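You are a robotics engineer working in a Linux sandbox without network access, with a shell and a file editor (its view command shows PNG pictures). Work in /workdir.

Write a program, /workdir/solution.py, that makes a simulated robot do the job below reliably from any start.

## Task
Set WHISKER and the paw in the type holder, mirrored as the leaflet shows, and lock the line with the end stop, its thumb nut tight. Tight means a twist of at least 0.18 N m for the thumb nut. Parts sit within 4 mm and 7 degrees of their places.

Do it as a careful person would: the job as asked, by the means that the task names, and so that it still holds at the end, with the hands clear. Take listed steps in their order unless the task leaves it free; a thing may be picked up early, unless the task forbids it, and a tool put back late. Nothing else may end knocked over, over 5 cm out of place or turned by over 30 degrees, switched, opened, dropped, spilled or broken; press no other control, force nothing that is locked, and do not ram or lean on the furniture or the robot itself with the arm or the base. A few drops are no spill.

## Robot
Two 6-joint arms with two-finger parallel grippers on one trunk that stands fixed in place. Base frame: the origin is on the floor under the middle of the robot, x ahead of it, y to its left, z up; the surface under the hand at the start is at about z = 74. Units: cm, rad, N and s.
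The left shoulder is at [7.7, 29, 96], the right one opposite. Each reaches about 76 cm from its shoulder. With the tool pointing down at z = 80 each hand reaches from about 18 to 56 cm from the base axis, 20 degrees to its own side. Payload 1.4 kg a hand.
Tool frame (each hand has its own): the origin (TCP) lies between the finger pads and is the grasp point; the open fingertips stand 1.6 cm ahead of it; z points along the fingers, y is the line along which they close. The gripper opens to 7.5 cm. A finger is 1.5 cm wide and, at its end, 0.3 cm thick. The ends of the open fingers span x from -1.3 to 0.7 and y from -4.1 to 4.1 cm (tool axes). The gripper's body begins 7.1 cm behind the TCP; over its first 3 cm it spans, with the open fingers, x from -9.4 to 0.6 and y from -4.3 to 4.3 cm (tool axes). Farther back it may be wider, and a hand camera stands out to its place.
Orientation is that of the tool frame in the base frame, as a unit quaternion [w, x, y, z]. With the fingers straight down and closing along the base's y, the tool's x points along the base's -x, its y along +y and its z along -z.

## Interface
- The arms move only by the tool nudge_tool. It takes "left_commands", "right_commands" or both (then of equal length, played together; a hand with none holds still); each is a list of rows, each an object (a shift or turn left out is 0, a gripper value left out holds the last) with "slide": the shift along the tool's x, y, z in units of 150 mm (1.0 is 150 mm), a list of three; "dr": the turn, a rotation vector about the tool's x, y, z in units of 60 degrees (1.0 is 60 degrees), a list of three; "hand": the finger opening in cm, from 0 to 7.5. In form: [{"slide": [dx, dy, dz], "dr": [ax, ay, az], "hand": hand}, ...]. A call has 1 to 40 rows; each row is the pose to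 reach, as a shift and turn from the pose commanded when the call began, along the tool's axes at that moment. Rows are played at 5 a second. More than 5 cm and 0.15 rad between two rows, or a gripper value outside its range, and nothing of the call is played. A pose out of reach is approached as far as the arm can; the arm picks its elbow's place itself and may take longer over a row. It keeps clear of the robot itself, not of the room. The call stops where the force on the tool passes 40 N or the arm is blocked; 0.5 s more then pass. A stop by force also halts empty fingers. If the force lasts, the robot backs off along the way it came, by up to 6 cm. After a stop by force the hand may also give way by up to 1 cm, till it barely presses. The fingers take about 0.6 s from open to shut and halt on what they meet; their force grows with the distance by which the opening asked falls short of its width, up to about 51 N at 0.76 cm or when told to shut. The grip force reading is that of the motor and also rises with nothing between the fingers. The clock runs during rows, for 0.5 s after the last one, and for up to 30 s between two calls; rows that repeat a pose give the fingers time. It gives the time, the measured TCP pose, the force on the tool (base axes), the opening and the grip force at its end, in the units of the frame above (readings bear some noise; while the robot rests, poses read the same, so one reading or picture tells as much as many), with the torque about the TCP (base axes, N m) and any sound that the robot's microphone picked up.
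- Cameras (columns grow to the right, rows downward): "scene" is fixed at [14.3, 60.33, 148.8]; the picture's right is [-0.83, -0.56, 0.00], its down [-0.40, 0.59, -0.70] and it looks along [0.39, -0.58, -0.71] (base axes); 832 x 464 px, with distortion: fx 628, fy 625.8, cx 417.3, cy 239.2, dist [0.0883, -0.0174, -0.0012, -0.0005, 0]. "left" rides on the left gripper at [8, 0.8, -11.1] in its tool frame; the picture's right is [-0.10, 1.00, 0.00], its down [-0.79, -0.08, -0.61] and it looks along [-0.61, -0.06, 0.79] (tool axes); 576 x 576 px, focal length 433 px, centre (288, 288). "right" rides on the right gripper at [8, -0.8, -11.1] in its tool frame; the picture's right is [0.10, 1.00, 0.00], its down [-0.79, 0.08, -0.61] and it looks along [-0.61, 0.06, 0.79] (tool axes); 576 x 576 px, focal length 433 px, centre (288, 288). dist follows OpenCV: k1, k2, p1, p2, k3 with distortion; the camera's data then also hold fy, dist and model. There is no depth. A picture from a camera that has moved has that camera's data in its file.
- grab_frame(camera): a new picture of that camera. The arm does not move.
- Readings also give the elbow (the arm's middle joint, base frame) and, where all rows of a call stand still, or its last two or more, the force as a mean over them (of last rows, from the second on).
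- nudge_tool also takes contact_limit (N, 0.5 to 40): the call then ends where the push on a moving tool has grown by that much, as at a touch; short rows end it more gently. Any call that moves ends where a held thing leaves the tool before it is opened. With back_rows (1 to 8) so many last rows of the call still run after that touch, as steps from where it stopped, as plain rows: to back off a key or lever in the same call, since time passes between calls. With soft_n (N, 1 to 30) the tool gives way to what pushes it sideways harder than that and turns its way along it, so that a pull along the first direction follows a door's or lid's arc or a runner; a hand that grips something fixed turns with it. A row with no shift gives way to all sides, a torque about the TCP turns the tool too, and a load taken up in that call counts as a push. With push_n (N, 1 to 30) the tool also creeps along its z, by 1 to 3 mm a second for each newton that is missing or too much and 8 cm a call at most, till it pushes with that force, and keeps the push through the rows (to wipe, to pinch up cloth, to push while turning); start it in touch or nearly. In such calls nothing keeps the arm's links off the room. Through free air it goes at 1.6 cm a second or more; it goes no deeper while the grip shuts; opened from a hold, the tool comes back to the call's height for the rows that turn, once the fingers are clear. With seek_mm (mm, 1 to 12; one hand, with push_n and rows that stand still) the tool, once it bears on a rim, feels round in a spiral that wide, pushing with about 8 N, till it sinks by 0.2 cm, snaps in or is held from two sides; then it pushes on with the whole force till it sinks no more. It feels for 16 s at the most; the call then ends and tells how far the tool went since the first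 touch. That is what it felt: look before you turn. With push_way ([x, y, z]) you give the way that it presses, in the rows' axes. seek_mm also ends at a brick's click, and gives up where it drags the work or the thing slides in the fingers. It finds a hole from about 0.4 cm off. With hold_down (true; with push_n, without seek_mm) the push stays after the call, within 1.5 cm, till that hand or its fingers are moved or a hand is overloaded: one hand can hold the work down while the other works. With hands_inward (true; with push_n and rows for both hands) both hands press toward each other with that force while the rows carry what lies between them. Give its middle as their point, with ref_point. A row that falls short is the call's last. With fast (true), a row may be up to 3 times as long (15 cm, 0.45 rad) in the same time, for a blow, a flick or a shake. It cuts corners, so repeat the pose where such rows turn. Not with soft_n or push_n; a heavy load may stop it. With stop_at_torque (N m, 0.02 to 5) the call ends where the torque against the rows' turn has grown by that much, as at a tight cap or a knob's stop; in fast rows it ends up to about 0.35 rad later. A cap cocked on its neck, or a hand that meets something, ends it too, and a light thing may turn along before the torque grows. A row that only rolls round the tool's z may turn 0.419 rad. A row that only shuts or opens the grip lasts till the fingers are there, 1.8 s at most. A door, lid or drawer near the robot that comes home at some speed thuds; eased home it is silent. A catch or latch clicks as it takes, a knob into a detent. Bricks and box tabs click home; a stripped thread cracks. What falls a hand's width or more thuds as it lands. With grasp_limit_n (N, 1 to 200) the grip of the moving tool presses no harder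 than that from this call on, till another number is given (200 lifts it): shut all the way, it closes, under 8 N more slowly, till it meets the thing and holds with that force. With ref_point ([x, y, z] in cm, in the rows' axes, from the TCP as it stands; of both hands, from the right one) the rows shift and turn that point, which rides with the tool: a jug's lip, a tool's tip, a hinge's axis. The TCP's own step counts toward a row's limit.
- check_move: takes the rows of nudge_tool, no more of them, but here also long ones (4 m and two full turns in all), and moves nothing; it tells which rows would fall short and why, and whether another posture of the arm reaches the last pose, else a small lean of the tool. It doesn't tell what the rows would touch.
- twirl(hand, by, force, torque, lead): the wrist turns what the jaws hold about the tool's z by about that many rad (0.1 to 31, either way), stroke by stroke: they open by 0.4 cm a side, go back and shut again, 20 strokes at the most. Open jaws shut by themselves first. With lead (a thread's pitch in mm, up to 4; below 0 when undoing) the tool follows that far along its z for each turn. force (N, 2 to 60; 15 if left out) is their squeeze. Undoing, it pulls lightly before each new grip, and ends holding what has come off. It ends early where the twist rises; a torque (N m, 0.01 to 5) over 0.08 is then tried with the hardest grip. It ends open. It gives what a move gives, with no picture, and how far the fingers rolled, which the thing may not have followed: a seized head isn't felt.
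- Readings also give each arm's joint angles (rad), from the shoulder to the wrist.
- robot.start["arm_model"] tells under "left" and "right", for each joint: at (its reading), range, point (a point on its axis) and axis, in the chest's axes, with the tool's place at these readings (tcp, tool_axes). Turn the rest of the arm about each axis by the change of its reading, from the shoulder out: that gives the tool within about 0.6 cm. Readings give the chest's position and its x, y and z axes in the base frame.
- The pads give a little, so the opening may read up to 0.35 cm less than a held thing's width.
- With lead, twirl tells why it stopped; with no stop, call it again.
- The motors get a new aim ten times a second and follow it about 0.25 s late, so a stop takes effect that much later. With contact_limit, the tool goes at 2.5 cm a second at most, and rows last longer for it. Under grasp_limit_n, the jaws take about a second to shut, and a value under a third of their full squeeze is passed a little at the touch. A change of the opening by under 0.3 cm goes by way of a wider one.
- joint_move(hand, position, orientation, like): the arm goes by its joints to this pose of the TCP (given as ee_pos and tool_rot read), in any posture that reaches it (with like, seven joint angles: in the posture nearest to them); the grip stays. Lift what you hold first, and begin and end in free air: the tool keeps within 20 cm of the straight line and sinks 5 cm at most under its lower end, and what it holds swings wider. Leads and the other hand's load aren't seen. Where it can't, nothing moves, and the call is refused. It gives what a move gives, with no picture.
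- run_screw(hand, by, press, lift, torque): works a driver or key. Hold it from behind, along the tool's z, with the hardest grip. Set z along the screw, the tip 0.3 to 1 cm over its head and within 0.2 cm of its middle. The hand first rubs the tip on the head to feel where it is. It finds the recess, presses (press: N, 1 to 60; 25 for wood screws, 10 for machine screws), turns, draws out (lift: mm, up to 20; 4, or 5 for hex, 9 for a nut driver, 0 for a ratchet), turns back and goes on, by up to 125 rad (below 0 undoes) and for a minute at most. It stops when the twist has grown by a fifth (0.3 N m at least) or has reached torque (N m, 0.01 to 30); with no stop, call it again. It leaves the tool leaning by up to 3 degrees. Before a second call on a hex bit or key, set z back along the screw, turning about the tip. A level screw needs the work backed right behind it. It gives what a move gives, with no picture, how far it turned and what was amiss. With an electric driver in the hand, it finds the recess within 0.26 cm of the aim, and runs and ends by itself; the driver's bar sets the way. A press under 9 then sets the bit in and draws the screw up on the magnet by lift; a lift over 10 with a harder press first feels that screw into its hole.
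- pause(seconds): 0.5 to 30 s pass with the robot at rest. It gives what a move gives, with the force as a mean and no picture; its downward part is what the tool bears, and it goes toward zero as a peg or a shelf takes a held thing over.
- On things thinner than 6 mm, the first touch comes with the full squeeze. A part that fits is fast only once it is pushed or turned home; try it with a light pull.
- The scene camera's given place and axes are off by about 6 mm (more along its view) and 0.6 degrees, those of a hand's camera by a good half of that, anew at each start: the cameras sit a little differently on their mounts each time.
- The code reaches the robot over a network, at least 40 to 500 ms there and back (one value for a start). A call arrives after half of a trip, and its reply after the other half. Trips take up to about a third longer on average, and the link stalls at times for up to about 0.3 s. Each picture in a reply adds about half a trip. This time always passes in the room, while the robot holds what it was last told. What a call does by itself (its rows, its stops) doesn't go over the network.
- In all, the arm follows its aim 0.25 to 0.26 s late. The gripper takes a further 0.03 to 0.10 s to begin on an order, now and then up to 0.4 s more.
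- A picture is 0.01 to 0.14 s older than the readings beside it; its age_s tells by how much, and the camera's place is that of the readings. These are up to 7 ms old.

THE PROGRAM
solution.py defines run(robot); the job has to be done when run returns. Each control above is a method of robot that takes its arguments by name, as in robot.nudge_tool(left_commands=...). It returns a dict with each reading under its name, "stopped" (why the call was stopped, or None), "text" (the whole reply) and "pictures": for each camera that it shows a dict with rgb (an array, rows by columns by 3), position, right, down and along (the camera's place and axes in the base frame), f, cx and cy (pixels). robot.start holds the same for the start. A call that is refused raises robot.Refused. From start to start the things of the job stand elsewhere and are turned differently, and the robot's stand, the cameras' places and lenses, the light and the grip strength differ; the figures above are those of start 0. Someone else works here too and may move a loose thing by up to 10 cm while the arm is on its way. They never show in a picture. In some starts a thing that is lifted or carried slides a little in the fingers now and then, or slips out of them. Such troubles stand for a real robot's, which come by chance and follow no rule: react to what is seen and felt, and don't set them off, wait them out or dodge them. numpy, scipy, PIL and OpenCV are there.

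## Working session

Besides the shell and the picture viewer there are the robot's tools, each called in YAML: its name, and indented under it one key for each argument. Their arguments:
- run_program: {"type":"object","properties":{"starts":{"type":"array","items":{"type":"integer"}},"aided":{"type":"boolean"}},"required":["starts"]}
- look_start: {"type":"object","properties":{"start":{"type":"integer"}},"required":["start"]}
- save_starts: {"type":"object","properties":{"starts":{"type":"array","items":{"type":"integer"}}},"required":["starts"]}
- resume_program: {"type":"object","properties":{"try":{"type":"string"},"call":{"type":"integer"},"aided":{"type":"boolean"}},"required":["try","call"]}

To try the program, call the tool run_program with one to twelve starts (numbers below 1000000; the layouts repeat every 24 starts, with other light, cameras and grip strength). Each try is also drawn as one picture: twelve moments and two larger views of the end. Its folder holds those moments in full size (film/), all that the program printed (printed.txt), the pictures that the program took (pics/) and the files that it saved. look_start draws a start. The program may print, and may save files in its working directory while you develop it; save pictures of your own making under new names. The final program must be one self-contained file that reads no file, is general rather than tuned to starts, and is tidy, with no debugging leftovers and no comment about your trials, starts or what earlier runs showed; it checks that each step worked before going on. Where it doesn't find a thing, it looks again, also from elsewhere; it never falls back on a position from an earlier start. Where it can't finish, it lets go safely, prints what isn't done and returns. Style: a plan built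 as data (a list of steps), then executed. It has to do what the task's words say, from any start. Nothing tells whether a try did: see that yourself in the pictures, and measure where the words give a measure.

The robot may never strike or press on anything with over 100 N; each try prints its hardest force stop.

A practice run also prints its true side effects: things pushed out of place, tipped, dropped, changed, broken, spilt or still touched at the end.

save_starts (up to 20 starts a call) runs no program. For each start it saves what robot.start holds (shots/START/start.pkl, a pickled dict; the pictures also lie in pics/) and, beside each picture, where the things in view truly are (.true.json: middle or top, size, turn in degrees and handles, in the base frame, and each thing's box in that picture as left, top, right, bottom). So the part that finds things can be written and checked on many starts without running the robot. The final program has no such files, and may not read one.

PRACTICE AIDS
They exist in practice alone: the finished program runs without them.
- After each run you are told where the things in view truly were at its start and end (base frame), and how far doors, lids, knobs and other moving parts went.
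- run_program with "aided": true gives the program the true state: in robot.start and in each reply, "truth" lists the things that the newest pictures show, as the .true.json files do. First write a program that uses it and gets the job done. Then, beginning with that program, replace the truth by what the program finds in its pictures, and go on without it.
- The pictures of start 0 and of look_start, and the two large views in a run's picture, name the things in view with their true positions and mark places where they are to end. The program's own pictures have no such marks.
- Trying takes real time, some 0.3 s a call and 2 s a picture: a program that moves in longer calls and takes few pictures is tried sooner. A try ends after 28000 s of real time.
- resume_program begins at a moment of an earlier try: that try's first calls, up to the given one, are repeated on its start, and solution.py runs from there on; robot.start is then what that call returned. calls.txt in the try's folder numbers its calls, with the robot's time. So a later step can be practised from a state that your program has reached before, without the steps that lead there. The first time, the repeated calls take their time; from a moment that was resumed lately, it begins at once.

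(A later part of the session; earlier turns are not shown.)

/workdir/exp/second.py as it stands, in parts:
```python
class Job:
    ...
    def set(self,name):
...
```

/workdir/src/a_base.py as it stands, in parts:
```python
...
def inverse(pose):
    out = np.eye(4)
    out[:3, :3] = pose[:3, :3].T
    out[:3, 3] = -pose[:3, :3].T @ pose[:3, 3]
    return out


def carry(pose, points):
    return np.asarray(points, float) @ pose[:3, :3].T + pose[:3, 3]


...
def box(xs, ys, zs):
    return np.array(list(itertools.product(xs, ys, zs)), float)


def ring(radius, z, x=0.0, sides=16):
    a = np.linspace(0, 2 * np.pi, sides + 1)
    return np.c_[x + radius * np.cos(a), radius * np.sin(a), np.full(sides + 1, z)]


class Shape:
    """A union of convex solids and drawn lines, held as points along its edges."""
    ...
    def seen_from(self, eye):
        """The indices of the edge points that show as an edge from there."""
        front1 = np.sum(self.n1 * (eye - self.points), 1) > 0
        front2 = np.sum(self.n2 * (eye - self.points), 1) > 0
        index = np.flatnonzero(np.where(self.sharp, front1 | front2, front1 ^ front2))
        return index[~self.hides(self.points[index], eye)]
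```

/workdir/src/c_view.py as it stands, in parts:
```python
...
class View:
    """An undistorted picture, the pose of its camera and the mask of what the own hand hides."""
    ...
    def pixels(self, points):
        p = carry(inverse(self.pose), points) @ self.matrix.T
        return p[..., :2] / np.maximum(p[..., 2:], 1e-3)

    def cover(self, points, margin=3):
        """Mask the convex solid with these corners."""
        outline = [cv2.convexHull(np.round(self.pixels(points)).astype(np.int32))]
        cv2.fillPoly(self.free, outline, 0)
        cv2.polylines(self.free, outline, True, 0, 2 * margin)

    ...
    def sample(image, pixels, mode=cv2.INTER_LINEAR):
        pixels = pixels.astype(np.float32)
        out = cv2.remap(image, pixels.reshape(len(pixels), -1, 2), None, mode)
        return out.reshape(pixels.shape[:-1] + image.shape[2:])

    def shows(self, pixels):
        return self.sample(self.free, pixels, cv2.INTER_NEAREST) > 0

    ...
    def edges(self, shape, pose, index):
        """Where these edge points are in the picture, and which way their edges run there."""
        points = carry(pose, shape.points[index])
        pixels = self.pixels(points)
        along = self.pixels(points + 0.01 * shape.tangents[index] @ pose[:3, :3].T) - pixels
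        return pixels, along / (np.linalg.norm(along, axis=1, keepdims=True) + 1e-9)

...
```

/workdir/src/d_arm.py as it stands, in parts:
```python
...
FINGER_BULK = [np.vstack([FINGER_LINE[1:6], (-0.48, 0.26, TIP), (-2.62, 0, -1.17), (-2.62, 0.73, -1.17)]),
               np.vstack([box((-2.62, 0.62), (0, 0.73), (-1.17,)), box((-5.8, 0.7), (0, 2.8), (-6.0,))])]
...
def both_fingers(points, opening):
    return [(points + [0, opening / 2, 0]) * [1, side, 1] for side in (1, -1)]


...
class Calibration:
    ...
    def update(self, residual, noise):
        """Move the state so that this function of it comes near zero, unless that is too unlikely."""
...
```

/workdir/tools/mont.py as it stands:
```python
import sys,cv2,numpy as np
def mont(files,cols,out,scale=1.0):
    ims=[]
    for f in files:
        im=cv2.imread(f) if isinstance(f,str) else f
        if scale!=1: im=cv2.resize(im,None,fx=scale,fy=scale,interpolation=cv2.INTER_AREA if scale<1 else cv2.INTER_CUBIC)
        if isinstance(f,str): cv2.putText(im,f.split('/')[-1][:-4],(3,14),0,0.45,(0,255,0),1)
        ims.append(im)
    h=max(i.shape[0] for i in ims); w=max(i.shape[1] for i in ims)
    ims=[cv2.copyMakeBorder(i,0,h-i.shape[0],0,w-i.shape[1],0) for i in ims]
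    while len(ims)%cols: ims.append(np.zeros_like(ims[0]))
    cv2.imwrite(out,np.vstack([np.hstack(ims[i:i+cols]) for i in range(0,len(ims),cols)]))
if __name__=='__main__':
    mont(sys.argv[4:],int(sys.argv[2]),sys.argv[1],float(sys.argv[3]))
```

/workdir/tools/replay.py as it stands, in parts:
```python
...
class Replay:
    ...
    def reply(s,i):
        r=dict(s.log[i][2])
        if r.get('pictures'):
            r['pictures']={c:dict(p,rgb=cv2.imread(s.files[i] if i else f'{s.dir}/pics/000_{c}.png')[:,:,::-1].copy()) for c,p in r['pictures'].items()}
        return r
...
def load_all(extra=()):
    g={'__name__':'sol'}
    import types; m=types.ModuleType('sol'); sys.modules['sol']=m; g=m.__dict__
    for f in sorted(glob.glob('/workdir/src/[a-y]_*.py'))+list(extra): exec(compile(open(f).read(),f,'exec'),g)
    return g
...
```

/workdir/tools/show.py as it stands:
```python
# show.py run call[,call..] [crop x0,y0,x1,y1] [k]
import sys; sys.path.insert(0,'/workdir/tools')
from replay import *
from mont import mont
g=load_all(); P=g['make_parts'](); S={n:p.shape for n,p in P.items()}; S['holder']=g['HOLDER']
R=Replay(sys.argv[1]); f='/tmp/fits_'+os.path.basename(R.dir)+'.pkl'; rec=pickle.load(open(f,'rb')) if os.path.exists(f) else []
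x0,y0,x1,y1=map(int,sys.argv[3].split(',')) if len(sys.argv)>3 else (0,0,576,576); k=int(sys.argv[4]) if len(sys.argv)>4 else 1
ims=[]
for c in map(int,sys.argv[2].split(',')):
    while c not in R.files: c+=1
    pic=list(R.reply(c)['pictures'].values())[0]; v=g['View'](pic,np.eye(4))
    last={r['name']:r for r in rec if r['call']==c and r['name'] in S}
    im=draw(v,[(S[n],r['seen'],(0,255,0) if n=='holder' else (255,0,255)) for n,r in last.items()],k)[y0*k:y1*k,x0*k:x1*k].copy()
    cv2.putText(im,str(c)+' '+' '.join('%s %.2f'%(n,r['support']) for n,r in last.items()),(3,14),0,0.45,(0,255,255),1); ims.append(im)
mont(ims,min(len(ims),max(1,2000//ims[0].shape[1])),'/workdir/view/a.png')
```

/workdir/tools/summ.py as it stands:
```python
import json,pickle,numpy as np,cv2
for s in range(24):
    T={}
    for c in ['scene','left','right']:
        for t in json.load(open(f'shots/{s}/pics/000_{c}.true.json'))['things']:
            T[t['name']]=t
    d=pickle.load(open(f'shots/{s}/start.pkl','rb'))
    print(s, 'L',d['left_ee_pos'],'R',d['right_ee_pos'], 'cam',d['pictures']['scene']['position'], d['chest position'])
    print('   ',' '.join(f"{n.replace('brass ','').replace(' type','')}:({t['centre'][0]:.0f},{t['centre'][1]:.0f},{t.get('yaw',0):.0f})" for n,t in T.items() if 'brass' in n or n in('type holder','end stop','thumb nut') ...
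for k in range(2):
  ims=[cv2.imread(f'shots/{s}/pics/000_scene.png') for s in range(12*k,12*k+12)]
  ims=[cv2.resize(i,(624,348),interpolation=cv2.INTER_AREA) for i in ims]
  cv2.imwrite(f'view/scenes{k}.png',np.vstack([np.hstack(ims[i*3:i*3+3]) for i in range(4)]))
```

```bash
cd /workdir && ls runs && tail -60 runs/014_start21/printed.txt | cut -c1-220; python3 tools/summ.py | cut -c1-200
```

```text
003_start21
004_start21
005_start21
006_start10
006_start19
006_start3
007_start21
008_start24
008_start25
008_start26
008_start27
008_start28
008_start29
008_start30
008_start31
008_start32
008_start33
008_start34
008_start35
009_start27
010_start27
010_start28
010_start29
011_start21
012_start21
013_start21
014_start21
   hold 1.00 0.35 [-0.1   0.01 -0.11] 0.5 | holder 0.81 [ 0.23 -0.1   0.02] sd 0.07 | at [0.11 0.07 0.06] [-0.1  1.8 -0.5] | err [0.16 0.02 0.01]
  SET R 0.95 0.84 0.80 [-0.13 -0.01 -0.01] [ 0.22 -0.03 -0.04] | err [0.02 0.06 0.04]
route paw 0.3 n 0 ('left', 'tilt 0', 'q -180', True)
  near paw 0.93 1.00 [ 0.13 -0.67  0.06] 0.1 z 74.06
  near paw 0.90 1.00 [-0.16  0.15 -0.1 ] -0.3 z 73.95
  down [0.05 0.03 0.04]
   hold 0.96 0.63 [-0.13  0.03  0.  ] 0.4
   hold 0.95 0.55 [ 0.01 -0.01  0.02] 0.1 | holder 0.75 [0. 0. 0.] sd 3.16 | at [-0.02 -0.69  5.42] [-1.3  1.7 -1.2] | err [-0.16 -0.19 -0.03]
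   hold 0.96 0.55 [-0.01  0.   -0.02] 0.1 | holder 0.74 [-0.03 -0.1   0.04] sd 0.08 | at [-0.86  0.25  2.72] [ 0.5 -0.1 -0.1] | err [0.07 0.04 0.07]
   hold 0.96 0.55 [0.01 0.   0.01] 0.1 | holder 0.76 [-0.11 -0.09  0.05] sd 0.06 | at [-0.81  0.12  1.43] [ 0.4 -0.1  0.1] | err [ 0.    0.1  -0.02]
   hold 0.93 0.42 [-0.05  0.   -0.04] 0.6 | holder 0.76 [-0.05  0.03 -0.03] sd 0.06 | at [-0.72  0.09  0.3 ] [ 0.1 -0.1  0.1] | err [0.09 0.07 0.05]
   hold 0.96 0.41 [-0.05  0.01 -0.06] 0.2 | holder 0.79 [ 0.14 -0.09 -0.01] sd 0.07 | at [0.1  0.06 0.07] [-0.3  2.  -0.8] | err [0.1  0.07 0.02]
  SET paw 0.93 0.91 0.83 [-0.11 -0.    0.  ] [0.18 0.   0.44] | err [-0.    0.01  0.05]
route end stop 5.2 n 6 ('left', 'tilt 0', 'q 90', array([29.71, 16.44]))
  near end stop 0.95 1.00 [ 0.05 -0.2  -0.  ] -0.8 z 74.00
  near end stop 0.96 1.00 [ 0.1  -0.19 -0.03] 0.1 z 73.97
  down [-0.02  0.04 -0.17]
  down [-0.   -0.04  0.01]
   hold 0.90 0.73 [-0.02 -0.04 -0.15] 1.7
  put 0.6 [ 0.23 -0.08  0.14]
  near end stop 0.94 1.00 [ 0.09 -0.11  0.04] -0.2 z 74.18
route end stop 0.1 n 0 ('left', 'tilt 0', 'q -180', True)
  near end stop 0.94 1.00 [ 0.25  0.03 -0.01] -0.7 z 74.17
  near end stop 0.91 1.00 [-0.08  0.07  0.  ] 0.4 z 74.17
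  down [ 0.12 -0.11  0.18]
  down [-0.01 -0.05  0.03]
   hold 0.90 0.62 [ 0.06  0.   -0.03] 0.4
   hold 0.90 0.62 [0.   0.   0.01] 0.1 | holder 0.75 [0. 0. 0.] sd 0.10 | at [ 0.13 -0.33  5.79] [-2.8  1.4  2.4] | err [0.11 0.06 0.39]
   hold 0.94 0.62 [-0.   -0.01 -0.  ] 0.3 | holder 0.79 [ 0.03 -0.09  0.05] sd 0.08 | at [0.13 0.22 4.27] [ 0.2 -0.3 -0.3] | err [0.35 0.14 0.47]
   hold 0.84 0.62 [-0.    0.01  0.  ] 0.2 | holder 0.81 [-0.04  0.06  0.02] sd 0.07 | at [0.01 0.01 3.45] [ 0.  -0.1  0. ] | err [0.21 0.12 0.45]
   hold 0.90 0.62 [-0.   -0.01 -0.  ] 0.3 | holder 0.81 [-0.04 -0.03  0.03] sd 0.07 | at [0.05 0.06 2.17] [0.  0.1 0.1] | err [0.27 0.07 0.37]
   hold 0.77 0.40 [0.15 0.06 0.2 ] 0.9 | holder 0.75 [0.17 0.01 0.  ] sd 0.05 | at [-0.16  0.05  0.68] [ 0.2 -0.   0.4] | err [0.04 0.16 0.48]
   hold 0.72 0.40 [0.18 0.03 0.22] 1.3 | holder 0.76 [ 0.1  -0.06 -0.03] sd 0.05 | at [-0.13  0.07  0.63] [-0.6  0.1 -0.2] | err [0.09 0.08 0.43]
   hold 0.78 0.40 [0.2  0.   0.25] 1.5 | holder 0.76 [ 0.07 -0.01 -0.06] sd 0.05 | at [-0.17  0.06  0.65] [-0.6 -0.2  0.1] | err [0.05 0.07 0.45]
SETBACK the end stop sticks in the channel
HELD 1.78
Traceback (most recent call last):
  File "solution.py", line 1334, in run
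    job.set(name); break
    ~~~~~~~^^^^^^
  File "solution.py", line 1322, in set
    hold.line_up([0,0,4.5],0.35); hold.enter(0,STUD_TOP,[0.1,0.1,0.3]); hold.seat(0)
                                                                        ~~~~~~~~~^^^
  File "solution.py", line 1245, in seat
    raise Setback(f"the {self.part.name} sticks in the channel")
<run_path>.Setback: the end stop sticks in the channel

During handling of the above exception, another exception occurred:

Traceback (most recent call last):
  File "solution.py", line 1374, in run
    try: _run(_rec)
         ~~~~^^^^^^
  File "solution.py", line 1336, in run
    print('SETBACK',e); job.recover()
                        ~~~~~~~~~~~^^
  File "solution.py", line 1313, in recover
    raise RuntimeError('held')
RuntimeError: held

0 L [30.79, 12.33, 95.8] R [34.2, -19.39, 95.77] cam [ 14.3   60.33 148.8 ] [-0.02, -0.0, 96.01]
    type holder:(52,11,-118) w:(38,18,130) h:(58,-6,-51) i:(42,2,142) s:(55,-2,-60) k:(44,32,6) e:(34,-6,-112) r:(40,25,-81) paw:(45,-4,-176) end stop:(34,0,-111) thumb nut:(50,-9,34) [74.0, 78.0] [19
1 L [32.87, 22.16, 95.6] R [26.23, -7.42, 98.32] cam [ 24.66  69.93 155.26] [0.02, 0.02, 95.99]
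    type holder:(53,16,-91) w:(49,3,-19) h:(37,-8,-163) i:(34,36,-55) s:(50,-1,117) k:(48,30,-16) e:(62,9,-170) r:(36,18,-171) paw:(32,13,-61) end stop:(65,15,39) thumb nut:(32,-0,-146) [74.0, 78.0] [
2 L [27.76, 44.32, 95.5] R [34.82, -18.51, 95.81] cam [ 10.1   16.13 171.17] [-0.01, -0.01, 96.01]
    type holder:(54,-10,-85) w:(47,20,-87) h:(37,-14,-49) i:(36,10,-90) s:(33,-13,63) k:(27,6,42) e:(40,22,37) r:(58,22,176) paw:(38,3,113) end stop:(30,25,-92) thumb nut:(36,-6,128) [74.0, 78.0] [19.
3 L [30.26, 13.5, 100.86] R [26.23, -46.09, 100.43] cam [ 13.51 -36.41 174.86] [-0.02, -0.0, 96.0]
    type holder:(43,3,-136) w:(36,18,-100) h:(32,22,-84) i:(54,2,-155) s:(51,-13,-14) k:(48,21,51) e:(30,-4,-119) r:(36,-18,11) paw:(27,1,78) end stop:(44,-20,-47) thumb nut:(37,-11,30) [74.0, 78.0] [
4 L [34.25, 19.58, 95.75] R [28.04, -43.37, 98.04] cam [-13.91 -45.13 162.41] [-0.0, 0.01, 95.99]
    type holder:(40,15,-111) w:(28,36,47) h:(52,14,179) i:(29,28,22) k:(53,32,89) e:(45,-2,121) r:(44,30,138) paw:(31,6,-109) end stop:(52,19,-122) thumb nut:(39,-2,-64) [74.0, 78.0] [19.4, 6.8, 4.0]
5 L [29.25, 31.88, 95.71] R [27.01, -2.18, 95.81] cam [ 11.36  86.42 132.19] [0.0, 0.0, 96.01]
    type holder:(46,32,178) w:(41,16,-35) h:(45,3,-6) i:(41,48,-80) s:(44,22,141) k:(32,12,107) e:(62,6,11) r:(32,34,-84) paw:(63,23,-117) end stop:(36,41,22) thumb nut:(59,11,120) [74.0, 78.0] [19.4,
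6 L [28.6, 27.1, 101.18] R [26.32, -5.4, 95.8] cam [ 39.81  82.83 137.75] [0.0, 0.0, 96.01]
    type holder:(58,20,-84) w:(51,27,-107) h:(59,1,129) i:(42,20,3) s:(42,7,-46) k:(44,26,-16) e:(54,36,-94) r:(46,21,-149) paw:(65,4,65) end stop:(62,35,176) thumb nut:(47,16,40) [74.0, 78.0] [19.4, 
7 L [30.76, 30.17, 95.68] R [26.89, -3.55, 95.8] cam [  4.36 -47.69 187.24] [0.01, 0.0, 96.0]
    type holder:(56,24,1) w:(41,33,-166) h:(58,15,-68) i:(66,6,-89) s:(49,6,178) k:(39,45,-111) e:(54,16,-91) r:(32,42,-168) paw:(37,-10,67) end stop:(48,13,-43) thumb nut:(58,31,157) [74.0, 78.0] [19
8 L [29.05, 56.08, 95.82] R [26.47, -7.78, 101.56] cam [ 24.98  21.61 177.17] [-0.0, 0.02, 96.01]
    type holder:(54,8,97) w:(45,11,-151) h:(64,-6,103) i:(52,30,140) s:(37,12,71) k:(32,8,-114) e:(59,25,101) r:(39,16,92) paw:(45,1,-74) end stop:(40,35,-32) thumb nut:(65,6,-90) [74.0, 78.0] [19.4, 
9 L [32.61, 22.63, 98.41] R [29.17, -40.91, 95.4] cam [ 39.15  73.25 139.89] [-0.0, 0.0, 95.99]
    type holder:(66,22,62) w:(51,16,-4) h:(51,28,101) i:(42,14,97) s:(49,3,-150) k:(46,36,-23) e:(50,21,149) r:(45,27,-85) paw:(64,1,-148) end stop:(50,-5,77) thumb nut:(55,1,73) [74.0, 78.0] [19.4, 6
10 L [27.78, 28.18, 102.75] R [30.07, -39.19, 95.38] cam [  0.71  -8.27 173.86] [-0.02, 0.0, 96.0]
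    type holder:(48,16,101) w:(38,-4,11) h:(31,20,146) i:(42,34,77) s:(29,-5,110) k:(40,10,-43) e:(58,4,137) r:(60,10,-95) paw:(37,31,38) end stop:(50,-3,65) thumb nut:(58,17,-86) [74.0, 78.0] [19.4, 
11 L [32.56, 22.45, 95.71] R [28.05, -42.85, 97.95] cam [ -5.32  63.12 125.07] [-0.01, 0.0, 96.0]
    type holder:(50,9,119) w:(41,-3,91) h:(48,-8,-174) i:(45,-4,48) s:(36,-2,-6) e:(34,-6,73) r:(28,21,81) paw:(35,9,-95) end stop:(36,17,-99) thumb nut:(30,31,-51) [74.0, 78.0] [19.4, 6.8, 4.0]
12 L [28.99, 17.08, 101.82] R [26.83, -5.38, 95.76] cam [ 11.33  74.16 132.07] [0.01, 0.02, 96.01]
    type holder:(50,-1,82) w:(41,28,-110) h:(48,27,-128) i:(30,-8,113) s:(59,-1,-170) k:(40,10,52) e:(41,6,75) r:(46,34,-29) paw:(36,13,-174) end stop:(49,16,-118) thumb nut:(28,-2,-154) [74.0, 78.0] 
13 L [28.24, 27.92, 98.74] R [26.79, -4.61, 95.72] cam [ 40.41 -39.86 157.84] [-0.01, -0.0, 96.01]
    type holder:(52,15,-22) w:(40,25,126) h:(34,27,-40) i:(32,22,23) s:(48,3,-59) k:(60,36,-56) e:(34,-4,-50) r:(62,40,112) paw:(33,4,-92) end stop:(40,2,-13) thumb nut:(46,33,-133) [74.0, 78.0] [19.4
14 L [24.13, 48.44, 99.86] R [30.83, -12.13, 95.73] cam [ 48.76 -51.75 140.57] [0.0, -0.0, 96.0]
    type holder:(61,18,-93) w:(47,13,-69) h:(64,2,110) i:(46,-6,175) s:(46,-12,-73) k:(43,16,-19) e:(42,3,64) r:(53,33,147) paw:(68,16,-38) end stop:(52,13,86) thumb nut:(50,4,-175) [74.0, 78.0] [19.4
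15 L [28.0, 44.1, 98.15] R [29.73, -15.12, 98.83] cam [ 20.83  57.45 163.29] [0.02, 0.01, 96.0]
    type holder:(60,-13,-82) w:(63,11,74) h:(38,-12,119) i:(45,15,-13) s:(52,-22,-175) k:(49,4,105) e:(54,20,77) r:(70,18,-124) paw:(38,-3,65) end stop:(41,5,-2) thumb nut:(56,3,153) [74.0, 78.0] [19.
16 L [26.36, 58.24, 95.75] R [32.21, -8.29, 95.84] cam [ 15.74  28.92 171.44] [0.0, -0.02, 95.98]
    type holder:(41,28,43) w:(50,41,125) h:(47,-6,20) i:(44,17,-157) s:(27,12,166) k:(28,18,17) e:(48,-2,81) r:(56,39,-27) paw:(53,13,121) end stop:(32,6,0) thumb nut:(28,-2,-32) [74.0, 78.0] [19.4, 6
17 L [30.78, 53.98, 95.99] R [31.05, -11.67, 95.84] cam [ 31.03  20.27 172.81] [0.01, 0.01, 96.0]
    type holder:(45,3,168) w:(45,27,89) h:(46,17,88) i:(39,25,168) s:(60,-1,-14) k:(36,40,-73) e:(57,12,32) r:(40,15,-7) paw:(61,4,-64) end stop:(62,20,-175) thumb nut:(51,-9,-33) [74.0, 78.0] [19.4, 
18 L [27.24, 28.92, 95.67] R [30.49, -38.1, 95.6] cam [ 32.37 -62.54 152.58] [0.01, 0.01, 95.99]
    type holder:(60,16,69) w:(50,10,-14) h:(49,24,22) i:(42,26,76) s:(56,31,-5) k:(65,33,-163) e:(50,16,-169) r:(73,25,128) paw:(55,0,-84) end stop:(48,30,104) thumb nut:(49,40,72) [74.0, 78.0] [19.4,
19 L [34.86, 18.37, 95.77] R [31.9, -8.85, 95.83] cam [ 12.89  71.12 140.13] [0.01, -0.0, 95.98]
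    type holder:(48,3,91) w:(60,15,131) h:(41,-4,-145) i:(38,21,3) s:(28,8,-9) k:(34,10,-64) e:(32,-12,119) r:(39,6,-53) paw:(26,0,127) end stop:(43,23,-133) thumb nut:(34,26,-15) [74.0, 78.0] [19.4, 
20 L [23.99, 48.95, 100.89] R [28.22, -43.46, 98.05] cam [ 24.06 -53.92 167.86] [0.0, -0.01, 96.01]
    type holder:(46,7,-176) w:(45,41,-38) h:(39,24,177) i:(58,15,-49) s:(44,21,-39) k:(40,15,-60) e:(49,-10,-120) r:(56,24,-14) paw:(60,2,-5) end stop:(47,29,-140) thumb nut:(59,-5,-11) [74.0, 78.0] [
21 L [34.58, 19.1, 95.74] R [26.02, -7.32, 97.87] cam [ 17.4    2.95 176.14] [-0.02, 0.01, 96.02]
    type holder:(38,6,86) w:(34,26,-138) h:(28,30,163) i:(47,-0,-28) s:(48,10,89) k:(28,1,82) e:(51,-4,-80) r:(42,20,-58) paw:(29,18,66) end stop:(54,17,2) thumb nut:(42,-16,135) [74.0, 78.0] [19.4, 6
22 L [36.79, 23.4, 95.69] R [27.03, -44.75, 95.44] cam [ 33.05 -14.05 176.3 ] [0.0, -0.01, 95.99]
    type holder:(57,3,-88) w:(44,20,130) h:(54,-16,-43) i:(49,-10,108) s:(65,1,-127) k:(59,19,-164) e:(46,14,-2) r:(47,0,-126) paw:(45,-4,-43) end stop:(70,6,-59) thumb nut:(50,24,142) [74.0, 78.0] [1
23 L [29.26, 26.64, 95.68] R [26.96, -0.69, 95.84] cam [ 29.12  79.91 134.04] [-0.01, 0.01, 96.01]
    type holder:(49,4,102) w:(38,16,54) h:(64,11,80) i:(47,21,149) s:(35,27,5) k:(54,28,-86) e:(40,11,-160) r:(51,22,78) paw:(60,15,-13) end stop:(35,7,-84) thumb nut:(46,26,-42) [74.0, 78.0] [19.4, 6
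```

View /workdir/start0/pics/000_scene.png

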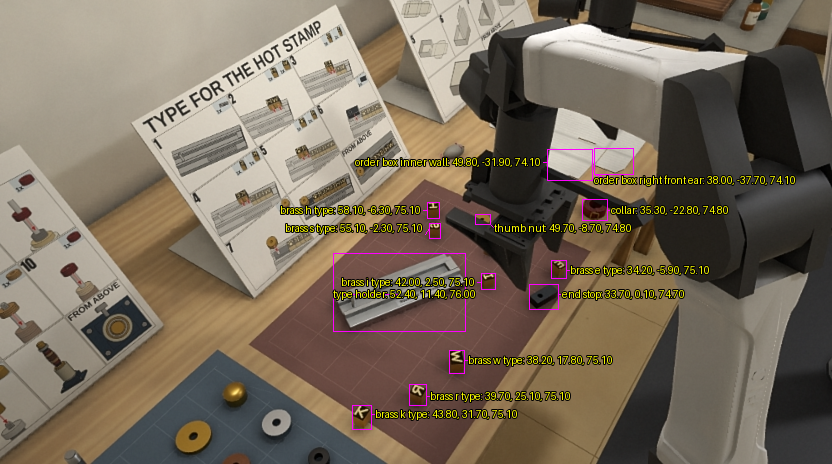

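```bash
cd /workdir && python3 - <<'E'
import pickle,numpy as np
np.set_printoptions(precision=2,suppress=True,linewidth=200)
rec=pickle.load(open('/tmp/fits_014_start21.pkl','rb'))
for r in rec:
    if r['name']=='end stop' and r['call'] and r['call']>280:
        print(r['call'],r['hand'],'%.2f %.2f'%(r['support'],r['shown']),(r['eye']@r['seen'])[:3,3],np.sqrt(np.diag(r['cov']))[:3],r['opening'])
E
python3 tools/show.py 014_start21 315,319 130,170,430,576 3
```

```text
285 left 0.95 1.00 [-0.02 -0.28  9.49] [0.04 0.07 0.16] 7.44
285 left 0.86 1.00 [-0.02 -0.28  9.49] [0.04 0.07 0.16] 7.44
287 left 0.96 1.00 [-0.59  0.02  4.52] [0.03 0.05 0.09] 6.55
287 left 0.87 1.00 [-0.59  0.02  4.52] [0.03 0.06 0.1 ] 6.55
293 left 0.90 0.73 [-0.37 -0.02  2.45] [0.05 0.07 0.12] 4.14
296 left 0.93 0.72 [-0.38  0.01  2.46] [0.05 0.07 0.12] 4.14
303 left 0.94 1.00 [-0.51 -0.05  7.25] [0.03 0.06 0.13] 7.47
303 left 0.87 1.00 [-0.51 -0.05  7.25] [0.03 0.06 0.13] 7.47
305 left 0.94 1.00 [0.16 0.19 8.37] [0.07 0.04 0.15] 7.47
305 left 0.87 1.00 [0.16 0.19 8.37] [0.07 0.04 0.16] 7.47
307 left 0.91 1.00 [-0.13 -0.04  4.37] [0.06 0.01 0.11] 4.14
307 left 0.84 1.00 [-0.14 -0.04  4.37] [0.06 0.01 0.12] 4.14
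313 left 0.90 0.62 [-0.27 -0.    2.33] [0.07 0.04 0.11] 1.78
315 left 0.90 0.62 [-0.27 -0.    2.32] [0.07 0.04 0.11] 1.78
317 left 0.94 0.62 [-0.27  0.01  2.33] [0.07 0.06 0.11] 1.78
319 left 0.84 0.62 [-0.27 -0.01  2.33] [0.07 0.04 0.11] 1.78
321 left 0.90 0.62 [-0.27  0.01  2.33] [0.07 0.04 0.11] 1.78
323 left 0.77 0.40 [-0.13 -0.06  2.13] [0.19 0.05 0.24] 1.78
325 left 0.72 0.40 [-0.08 -0.05  2.08] [0.18 0.06 0.23] 1.78
327 left 0.78 0.40 [-0.05 -0.03  2.04] [0.22 0.05 0.28] 1.78
```

View /workdir/view/a.png

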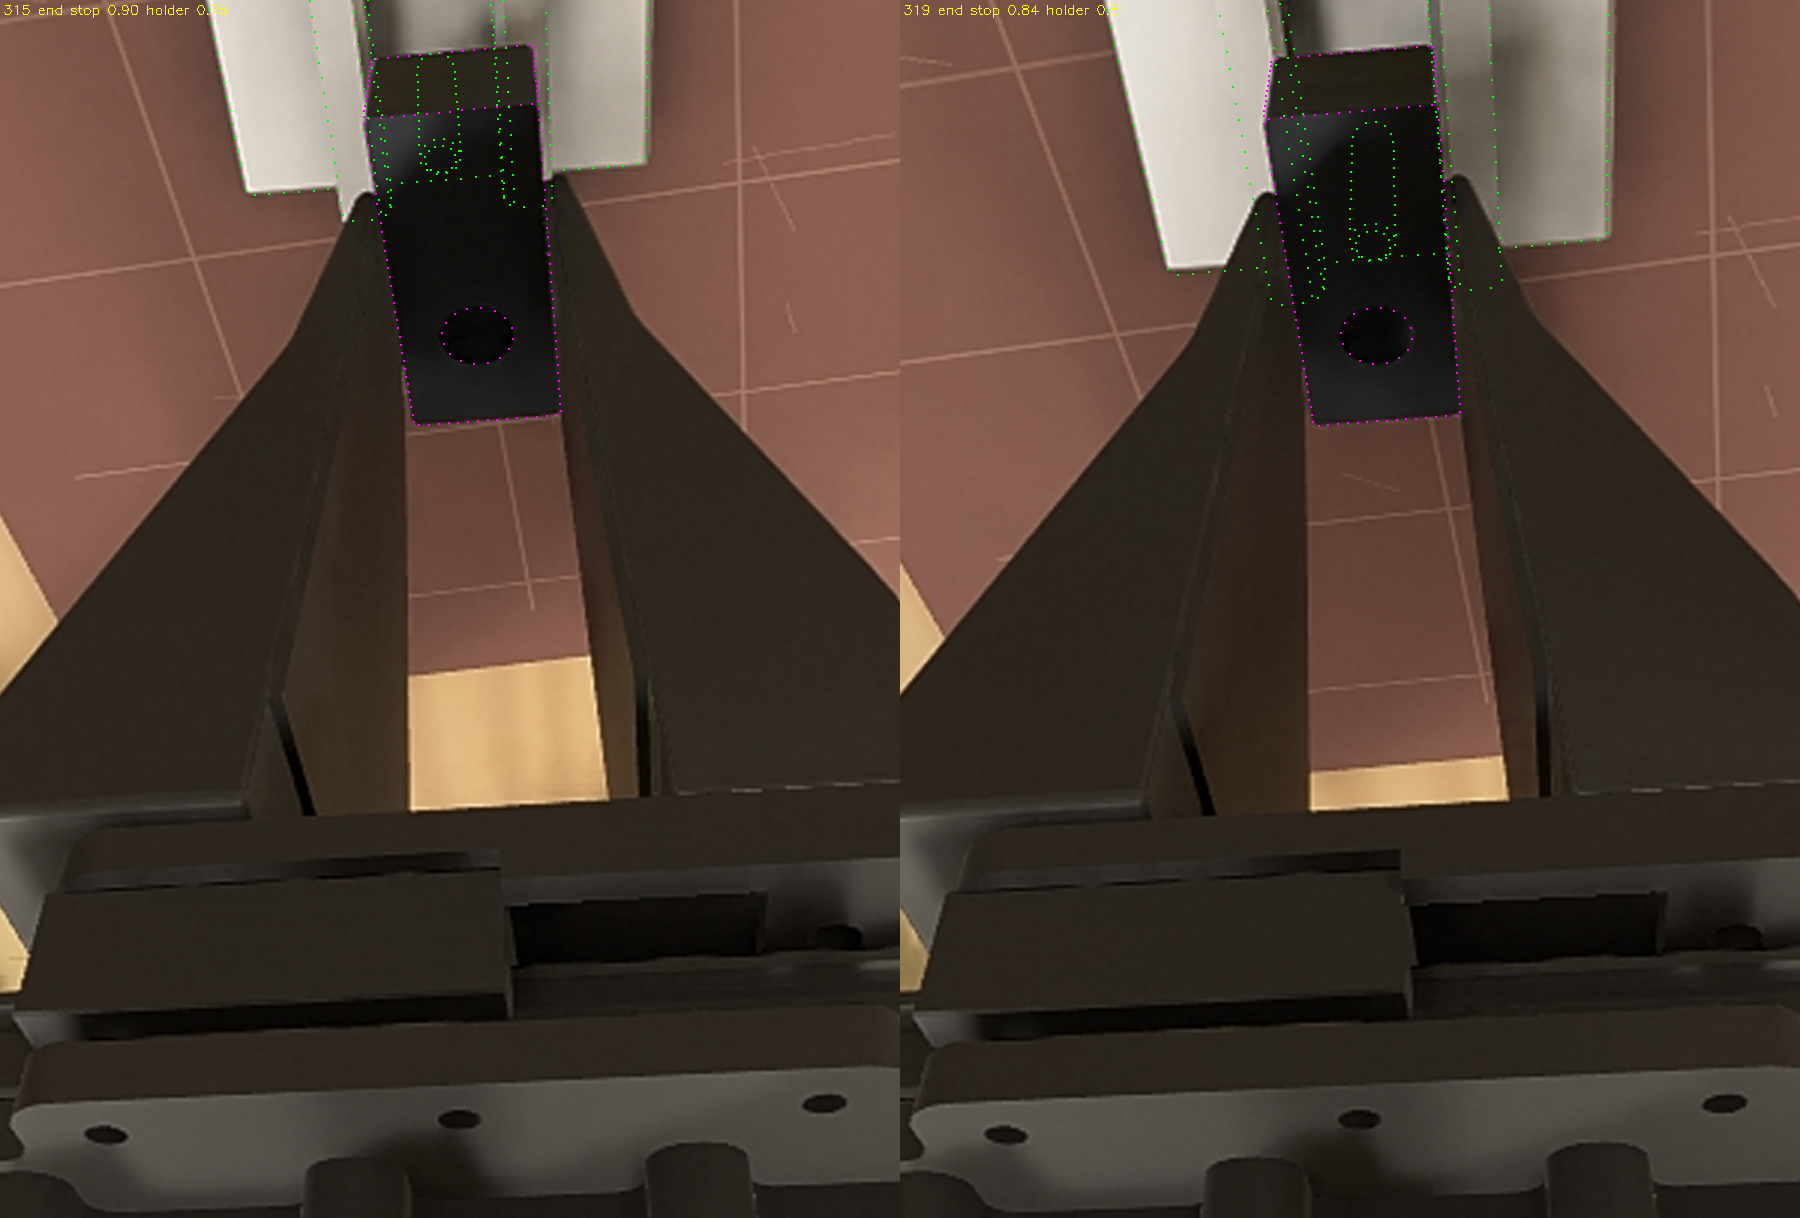

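```bash
cd /workdir && python3 - <<'E'
import pickle,numpy as np
np.set_printoptions(precision=2,suppress=True,linewidth=200)
rec=pickle.load(open('/tmp/fits_014_start21.pkl','rb'))
from collections import defaultdict
d=defaultdict(list)
for r in rec:
    if r['opening']<4.0 and r['name'] not in('holder','?'): d[r['name']].append(r['opening'])
for k,v in d.items(): print(k,sorted(set(v)))
L=pickle.load(open('runs/014_start21/log.pkl','rb'))
for t in L[0][2]['truth']: 
    print(t['name'],t.get('size'),t.get('centre'))
E
cat tools/dev.py tools/pfit.py | head -70
```

```text
W [1.78]
H [1.78]
I [1.7]
S [1.74]
K [1.78]
E [1.26, 1.74, 3.7]
R [1.44, 1.74, 3.89]
paw [1.78]
end stop [1.78]
type holder [19.4, 6.8, 4.0] [38.4, 5.7, 76.0]
brass w type [2.2, 1.8, 2.3] [34.5, 26.0, 75.1]
brass h type [1.7, 1.8, 2.3] [28.1, 30.1, 75.1]
brass i type [1.1, 1.8, 2.3] [47.0, -0.1, 75.1]
brass s type [1.4, 1.8, 2.3] [48.4, 10.2, 75.1]
brass k type [1.6, 1.8, 2.3] [28.3, 1.3, 75.1]
brass e type [1.3, 1.8, 2.3] [51.3, -4.1, 75.1]
brass r type [1.5, 1.8, 2.3] [42.5, 20.0, 75.1]
brass paw type [2.0, 1.8, 2.3] [28.8, 17.8, 75.1]
end stop [4.2, 1.8, 1.4] [53.6, 16.9, 74.7]
thumb nut [2.7, 2.7, 1.6] [42.0, -15.8, 74.8]
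black leather ring [2.6, 2.6, 1.2] [39.8, 34.0, 74.6]
steel pommel [3.6, 3.6, 1.2] [47.3, 33.5, 74.6]
red leather ring [2.9, 2.9, 1.2] [39.8, 40.5, 74.6]
collar [4.2, 4.0, 1.7] [30.3, -27.8, 74.8]
brown leather ring [3.5, 3.5, 1.2] [47.3, 40.5, 74.6]
import sys,pickle,json,glob,time
sys.path.insert(0,'/workdir/tools')
import numpy as np, cv2
from mont import mont
np.set_printoptions(precision=2,suppress=True,linewidth=220)
def load_src(*names):
    g={}
    for n in names: exec(compile(open(f'/workdir/src/{n}.py').read(),n,'exec'),g)
    return g
from hfit import *
import kin2
D=pickle.load(open('/tmp/hfit2.pkl','rb'))
def grav(q):
    a=[q[1]-np.pi/2,q[1]+q[2]-1.811,q[1]+q[2]+q[3]-np.pi/2]; c=np.cos(a)
    t3=0.12*c[2]; t2=t3+0.55*c[1]; t1=t2+0.8*c[0]
    return np.array([0,t1,t2,t3,0,0])
acc={}; keep=[]
for k in(3,10,19):
    h='left'
    S=[d for d in D if d[0]==k and d[1]['cam']==h]
    Xs=[inverse(tool_pose(s['r'],h))@View.given_pose(s['pic']) for _,s,_,_ in S]; X0=from_vector(np.mean([to_vector(x) for x in Xs],0))
    Q=lambda s:kin2.ik(View.given_pose(s['pic'])@inverse(X0),h)
    qs=[Q(s) for _,s,_,_ in S]
    obs=[inverse(View.given_pose(s['pic']))@p for _,s,p,_ in S]; Ht=S[0][3]
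    sig=np.r_[[0.6]*3,[0.02]*3,[0.03]*6,[0.02]*3]
    def cam(x,q):
        g=grav(q); g[1:4]*=x[12:15]; return kin2.fk(q+x[6:12]+g,h)@from_vector(x[:6])@X0
    f=lambda x:np.r_[np.concatenate([to_vector(inverse(Ht)@cam(x,q)@o)/np.r_[[0.1]*3,[0.006]*3] for q,o in zip(qs,obs)]),x/sig]
    x=least_squares(f,np.zeros(15),x_scale=sig,loss='soft_l1').x
    for s in pickle.load(open(f'runs/006_start{k}/data.pkl','rb'))['shots']:
        if s['cam']!=h: continue
        v=mkview(s); v.pose=cam(x,Q(s))
        for t in s['truth']:
            n=t['name']
            if not(n.endswith(' type') or n in('end stop','thumb nut')): continue
            a,b,c=t['size']
            sh=Shape([box((-a/2,a/2),(-b/2,b/2),(0,c))]) if n!='thumb nut' else Shape([np.vstack([ring(1.34,0),ring(1.34,1.6)])])
            T=flat(*t['centre'][:2],t['yaw']*DEG); dist=np.linalg.norm(T[:3,3]-v.pose[:3,3])
            if dist>27: continue
            ft=v.fit(sh,T,[0.3,0.3,0.2,0.006,0.006,0.01],reach=12)
            if ft.shown<0.95 or ft.support<0.6: continue
            g=np.arange(-1.4,1.4,0.01)+0.005; gx=g if n!='end stop' else np.arange(-2.8,2.8,0.01)+0.005
            rgb,ok=v.plan(ft.pose@shift(z=c),gx,-g); acc.setdefault(n,[]).append(rgb/np.percentile(rgb,95)*230); keep.append((k,s,n,v.pose,ft.pose))
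pickle.dump(keep,open('/tmp/pfit.pkl','wb'))
ims=[]
for n in sorted(acc):
    im=np.clip(np.median(acc[n],0),0,255).astype(np.uint8)[:,:,::-1].copy()
    for i in range(40,im.shape[1],50): im[:6,i]=(0,255,0)
    for i in range(40,280,50): im[i,:6]=(0,255,0)
    cv2.putText(im,str(len(acc[n])),(10,25),0,0.5,(0,255,0)); ims.append(im)
cv2.imwrite('view/a.png',np.vstack([np.hstack(ims[:6]),np.hstack(ims[6:]+[ims[0]*0])]))
```

```bash
cd /workdir && cat > tools/dims.py <<'E'
import sys; sys.path.insert(0,'/workdir/tools')
from replay import *
from scipy.optimize import least_squares
g=load_all(); globals().update({k:v for k,v in g.items() if not k.startswith('__')})
R=Replay('014_start21'); rec=pickle.load(open('/tmp/fits_014_start21.pkl','rb'))
def shape(L,W,Hh,hx,hr): return Shape([box((-L/2,L/2),(-W/2,W/2),(0,Hh))],[ring(hr,Hh,hx,sides=24)],spacing=0.06)
def edgepts(v,sh,pose):
    idx=sh.seen_from(carry(inverse(pose),v.pose[:3,3])); P=carry(pose,sh.points[idx]); ok=v.shows(v.pixels(P)); idx=idx[ok]
    pix,al=v.edges(sh,pose,idx); ac=al[:,::-1]*[1,-1]; steps=np.arange(-12,13)/4
    line=pix[:,None]+steps[:,None]*ac[:,None]
    out=[]
    for img in (v.tone,cv2.GaussianBlur(v.rgb,(0,0),0.6)/100):
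        t=v.sample(img,line); c=np.linalg.norm(t[:,2:]-t[:,:-2],axis=2); out.append((steps[1:-1][c.argmax(1)],c.max(1)))
    return idx,pix,ac,out
for call in (287,293,307,313,315,321):
    r=max((r for r in rec if r['call']==call and r['name']=='end stop'),key=lambda r:r['support'])
    pic=list(R.reply(call)['pictures'].values())[0]; v=View(pic,r['eye'].copy())
    for bulk in FINGER_BULK:
        for f in both_fingers(bulk,r['opening']): v.cover(f,3)
    pose=r['eye']@r['seen']; sh=shape(4.2,1.8,1.4,-0.8,0.42)
    idx,pix,ac,out=edgepts(v,sh,pose); P=sh.points[idx]
    print(call,'eye in part',carry(inverse(pose),v.pose[:3,3]))
    groups={}
    for i,p in enumerate(P):
        key=tuple(('%+.1f'%c if abs(abs(c)-m)<1e-3 or (k==2 and abs(c)<1e-3) else '.') for k,(c,m) in enumerate(zip(p,(2.1,0.9,1.4))))
        groups.setdefault(key,[]).append(i)
    for key,I in groups.items():
        mid=v.pixels(carry(pose,np.array([[0,0,0.7]] if key[:2]!=('.','.') else [[-0.8,0,1.4]])))[0]; sgn=np.sign(np.sum((pix[I]-mid)*ac[I],1))
        print('   ',key,len(I),'outward px log %.2f lin %.2f'%tuple(np.median(o[0][I]*sgn) for o in out),'contrast %.2f'%np.median(out[0][1][I]))
E
python3 tools/dims.py
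```

```text
287 eye in part [ 0.77  8.49 15.67]
    ('.', '+0.9', '+0.0') 70 outward px log 0.00 lin 0.00 contrast 0.45
    ('.', '-0.9', '+1.4') 70 outward px log 0.00 lin 0.00 contrast 0.22
    ('+2.1', '+0.9', '.') 23 outward px log -0.50 lin -0.50 contrast 0.36
    ('+2.1', '.', '+1.4') 30 outward px log 0.00 lin 0.50 contrast 0.31
    ('-2.1', '+0.9', '.') 23 outward px log -0.75 lin -0.75 contrast 0.46
    ('-2.1', '.', '+1.4') 30 outward px log 0.25 lin 0.25 contrast 0.16
    ('.', '+0.9', '+1.4') 70 outward px log 0.00 lin 0.00 contrast 0.18
    ('.', '.', '+1.4') 48 outward px log 0.00 lin 0.25 contrast 0.51
293 eye in part [ 0.86  7.91 13.81]
    ('.', '+0.9', '+0.0') 70 outward px log 0.00 lin 0.00 contrast 0.50
    ('.', '-0.9', '+1.4') 66 outward px log 0.00 lin 0.12 contrast 0.58
    ('+2.1', '+0.9', '.') 11 outward px log -0.50 lin -0.50 contrast 0.43
    ('-2.1', '+0.9', '.') 10 outward px log -1.50 lin -1.50 contrast 0.40
    ('.', '+0.9', '+1.4') 62 outward px log 0.00 lin 0.00 contrast 0.06
    ('.', '.', '+1.4') 48 outward px log 0.25 lin 0.25 contrast 0.22
307 eye in part [ 8.22 -0.97 15.41]
    ('.', '-0.9', '+0.0') 70 outward px log 0.00 lin 0.00 contrast 0.15
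    ('+2.1', '.', '+0.0') 30 outward px log -0.12 lin 0.00 contrast 0.46
    ('+2.1', '-0.9', '.') 23 outward px log -1.00 lin -1.00 contrast 0.14
    ('-2.1', '-0.9', '.') 23 outward px log -0.25 lin -0.25 contrast 0.22
    ('.', '-0.9', '+1.4') 70 outward px log 0.25 lin 0.25 contrast 0.16
    ('+2.1', '+0.9', '.') 23 outward px log -0.50 lin -0.50 contrast 0.27
    ('+2.1', '.', '+1.4') 30 outward px log 0.00 lin -0.12 contrast 0.06
    ('-2.1', '.', '+1.4') 30 outward px log 0.00 lin 0.00 contrast 0.39
    ('.', '+0.9', '+1.4') 70 outward px log 0.25 lin 0.25 contrast 0.33
    ('.', '.', '+1.4') 48 outward px log 0.25 lin 0.25 contrast 0.40
313 eye in part [ 8.32 -0.84 13.38]
    ('+2.1', '.', '+0.0') 30 outward px log 0.25 lin 0.25 contrast 0.37
    ('+2.1', '-0.9', '.') 23 outward px log 0.00 lin 0.00 contrast 0.31
    ('.', '-0.9', '+1.4') 12 outward px log 0.00 lin 0.25 contrast 0.52
    ('+2.1', '+0.9', '.') 23 outward px log -1.00 lin -1.00 contrast 0.24
    ('+2.1', '.', '+1.4') 30 outward px log 0.00 lin 0.00 contrast 0.15
    ('-2.1', '.', '+1.4') 27 outward px log 0.00 lin 0.25 contrast 0.71
    ('.', '+0.9', '+1.4') 12 outward px log 0.00 lin 0.12 contrast 0.37
    ('.', '.', '+1.4') 48 outward px log 0.25 lin 0.25 contrast 0.24
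315 eye in part [ 8.29 -0.85 13.39]
    ('+2.1', '.', '+0.0') 30 outward px log 0.00 lin 0.25 contrast 0.41
    ('+2.1', '-0.9', '.') 23 outward px log 0.00 lin 0.00 contrast 0.37
    ('.', '-0.9', '+1.4') 12 outward px log -0.12 lin 0.25 contrast 0.68
    ('+2.1', '+0.9', '.') 23 outward px log -0.50 lin -0.25 contrast 0.39
    ('+2.1', '.', '+1.4') 30 outward px log 0.00 lin 0.00 contrast 0.16
    ('-2.1', '.', '+1.4') 27 outward px log 0.00 lin 0.25 contrast 0.37
    ('.', '+0.9', '+1.4') 12 outward px log -0.25 lin 0.00 contrast 0.49
    ('.', '.', '+1.4') 48 outward px log 0.25 lin 0.25 contrast 0.25
321 eye in part [ 8.28 -0.84 13.41]
    ('+2.1', '.', '+0.0') 30 outward px log 0.25 lin 0.25 contrast 0.56
    ('+2.1', '-0.9', '.') 23 outward px log -1.25 lin -1.25 contrast 0.26
    ('.', '-0.9', '+1.4') 12 outward px log -0.38 lin -0.25 contrast 0.40
    ('+2.1', '+0.9', '.') 23 outward px log -0.50 lin 0.00 contrast 0.53
    ('+2.1', '.', '+1.4') 30 outward px log 0.00 lin 0.00 contrast 0.15
    ('-2.1', '.', '+1.4') 27 outward px log 0.00 lin 0.00 contrast 0.23
    ('.', '+0.9', '+1.4') 12 outward px log 0.38 lin 0.62 contrast 0.54
    ('.', '.', '+1.4') 48 outward px log 0.12 lin 0.25 contrast 0.39
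```

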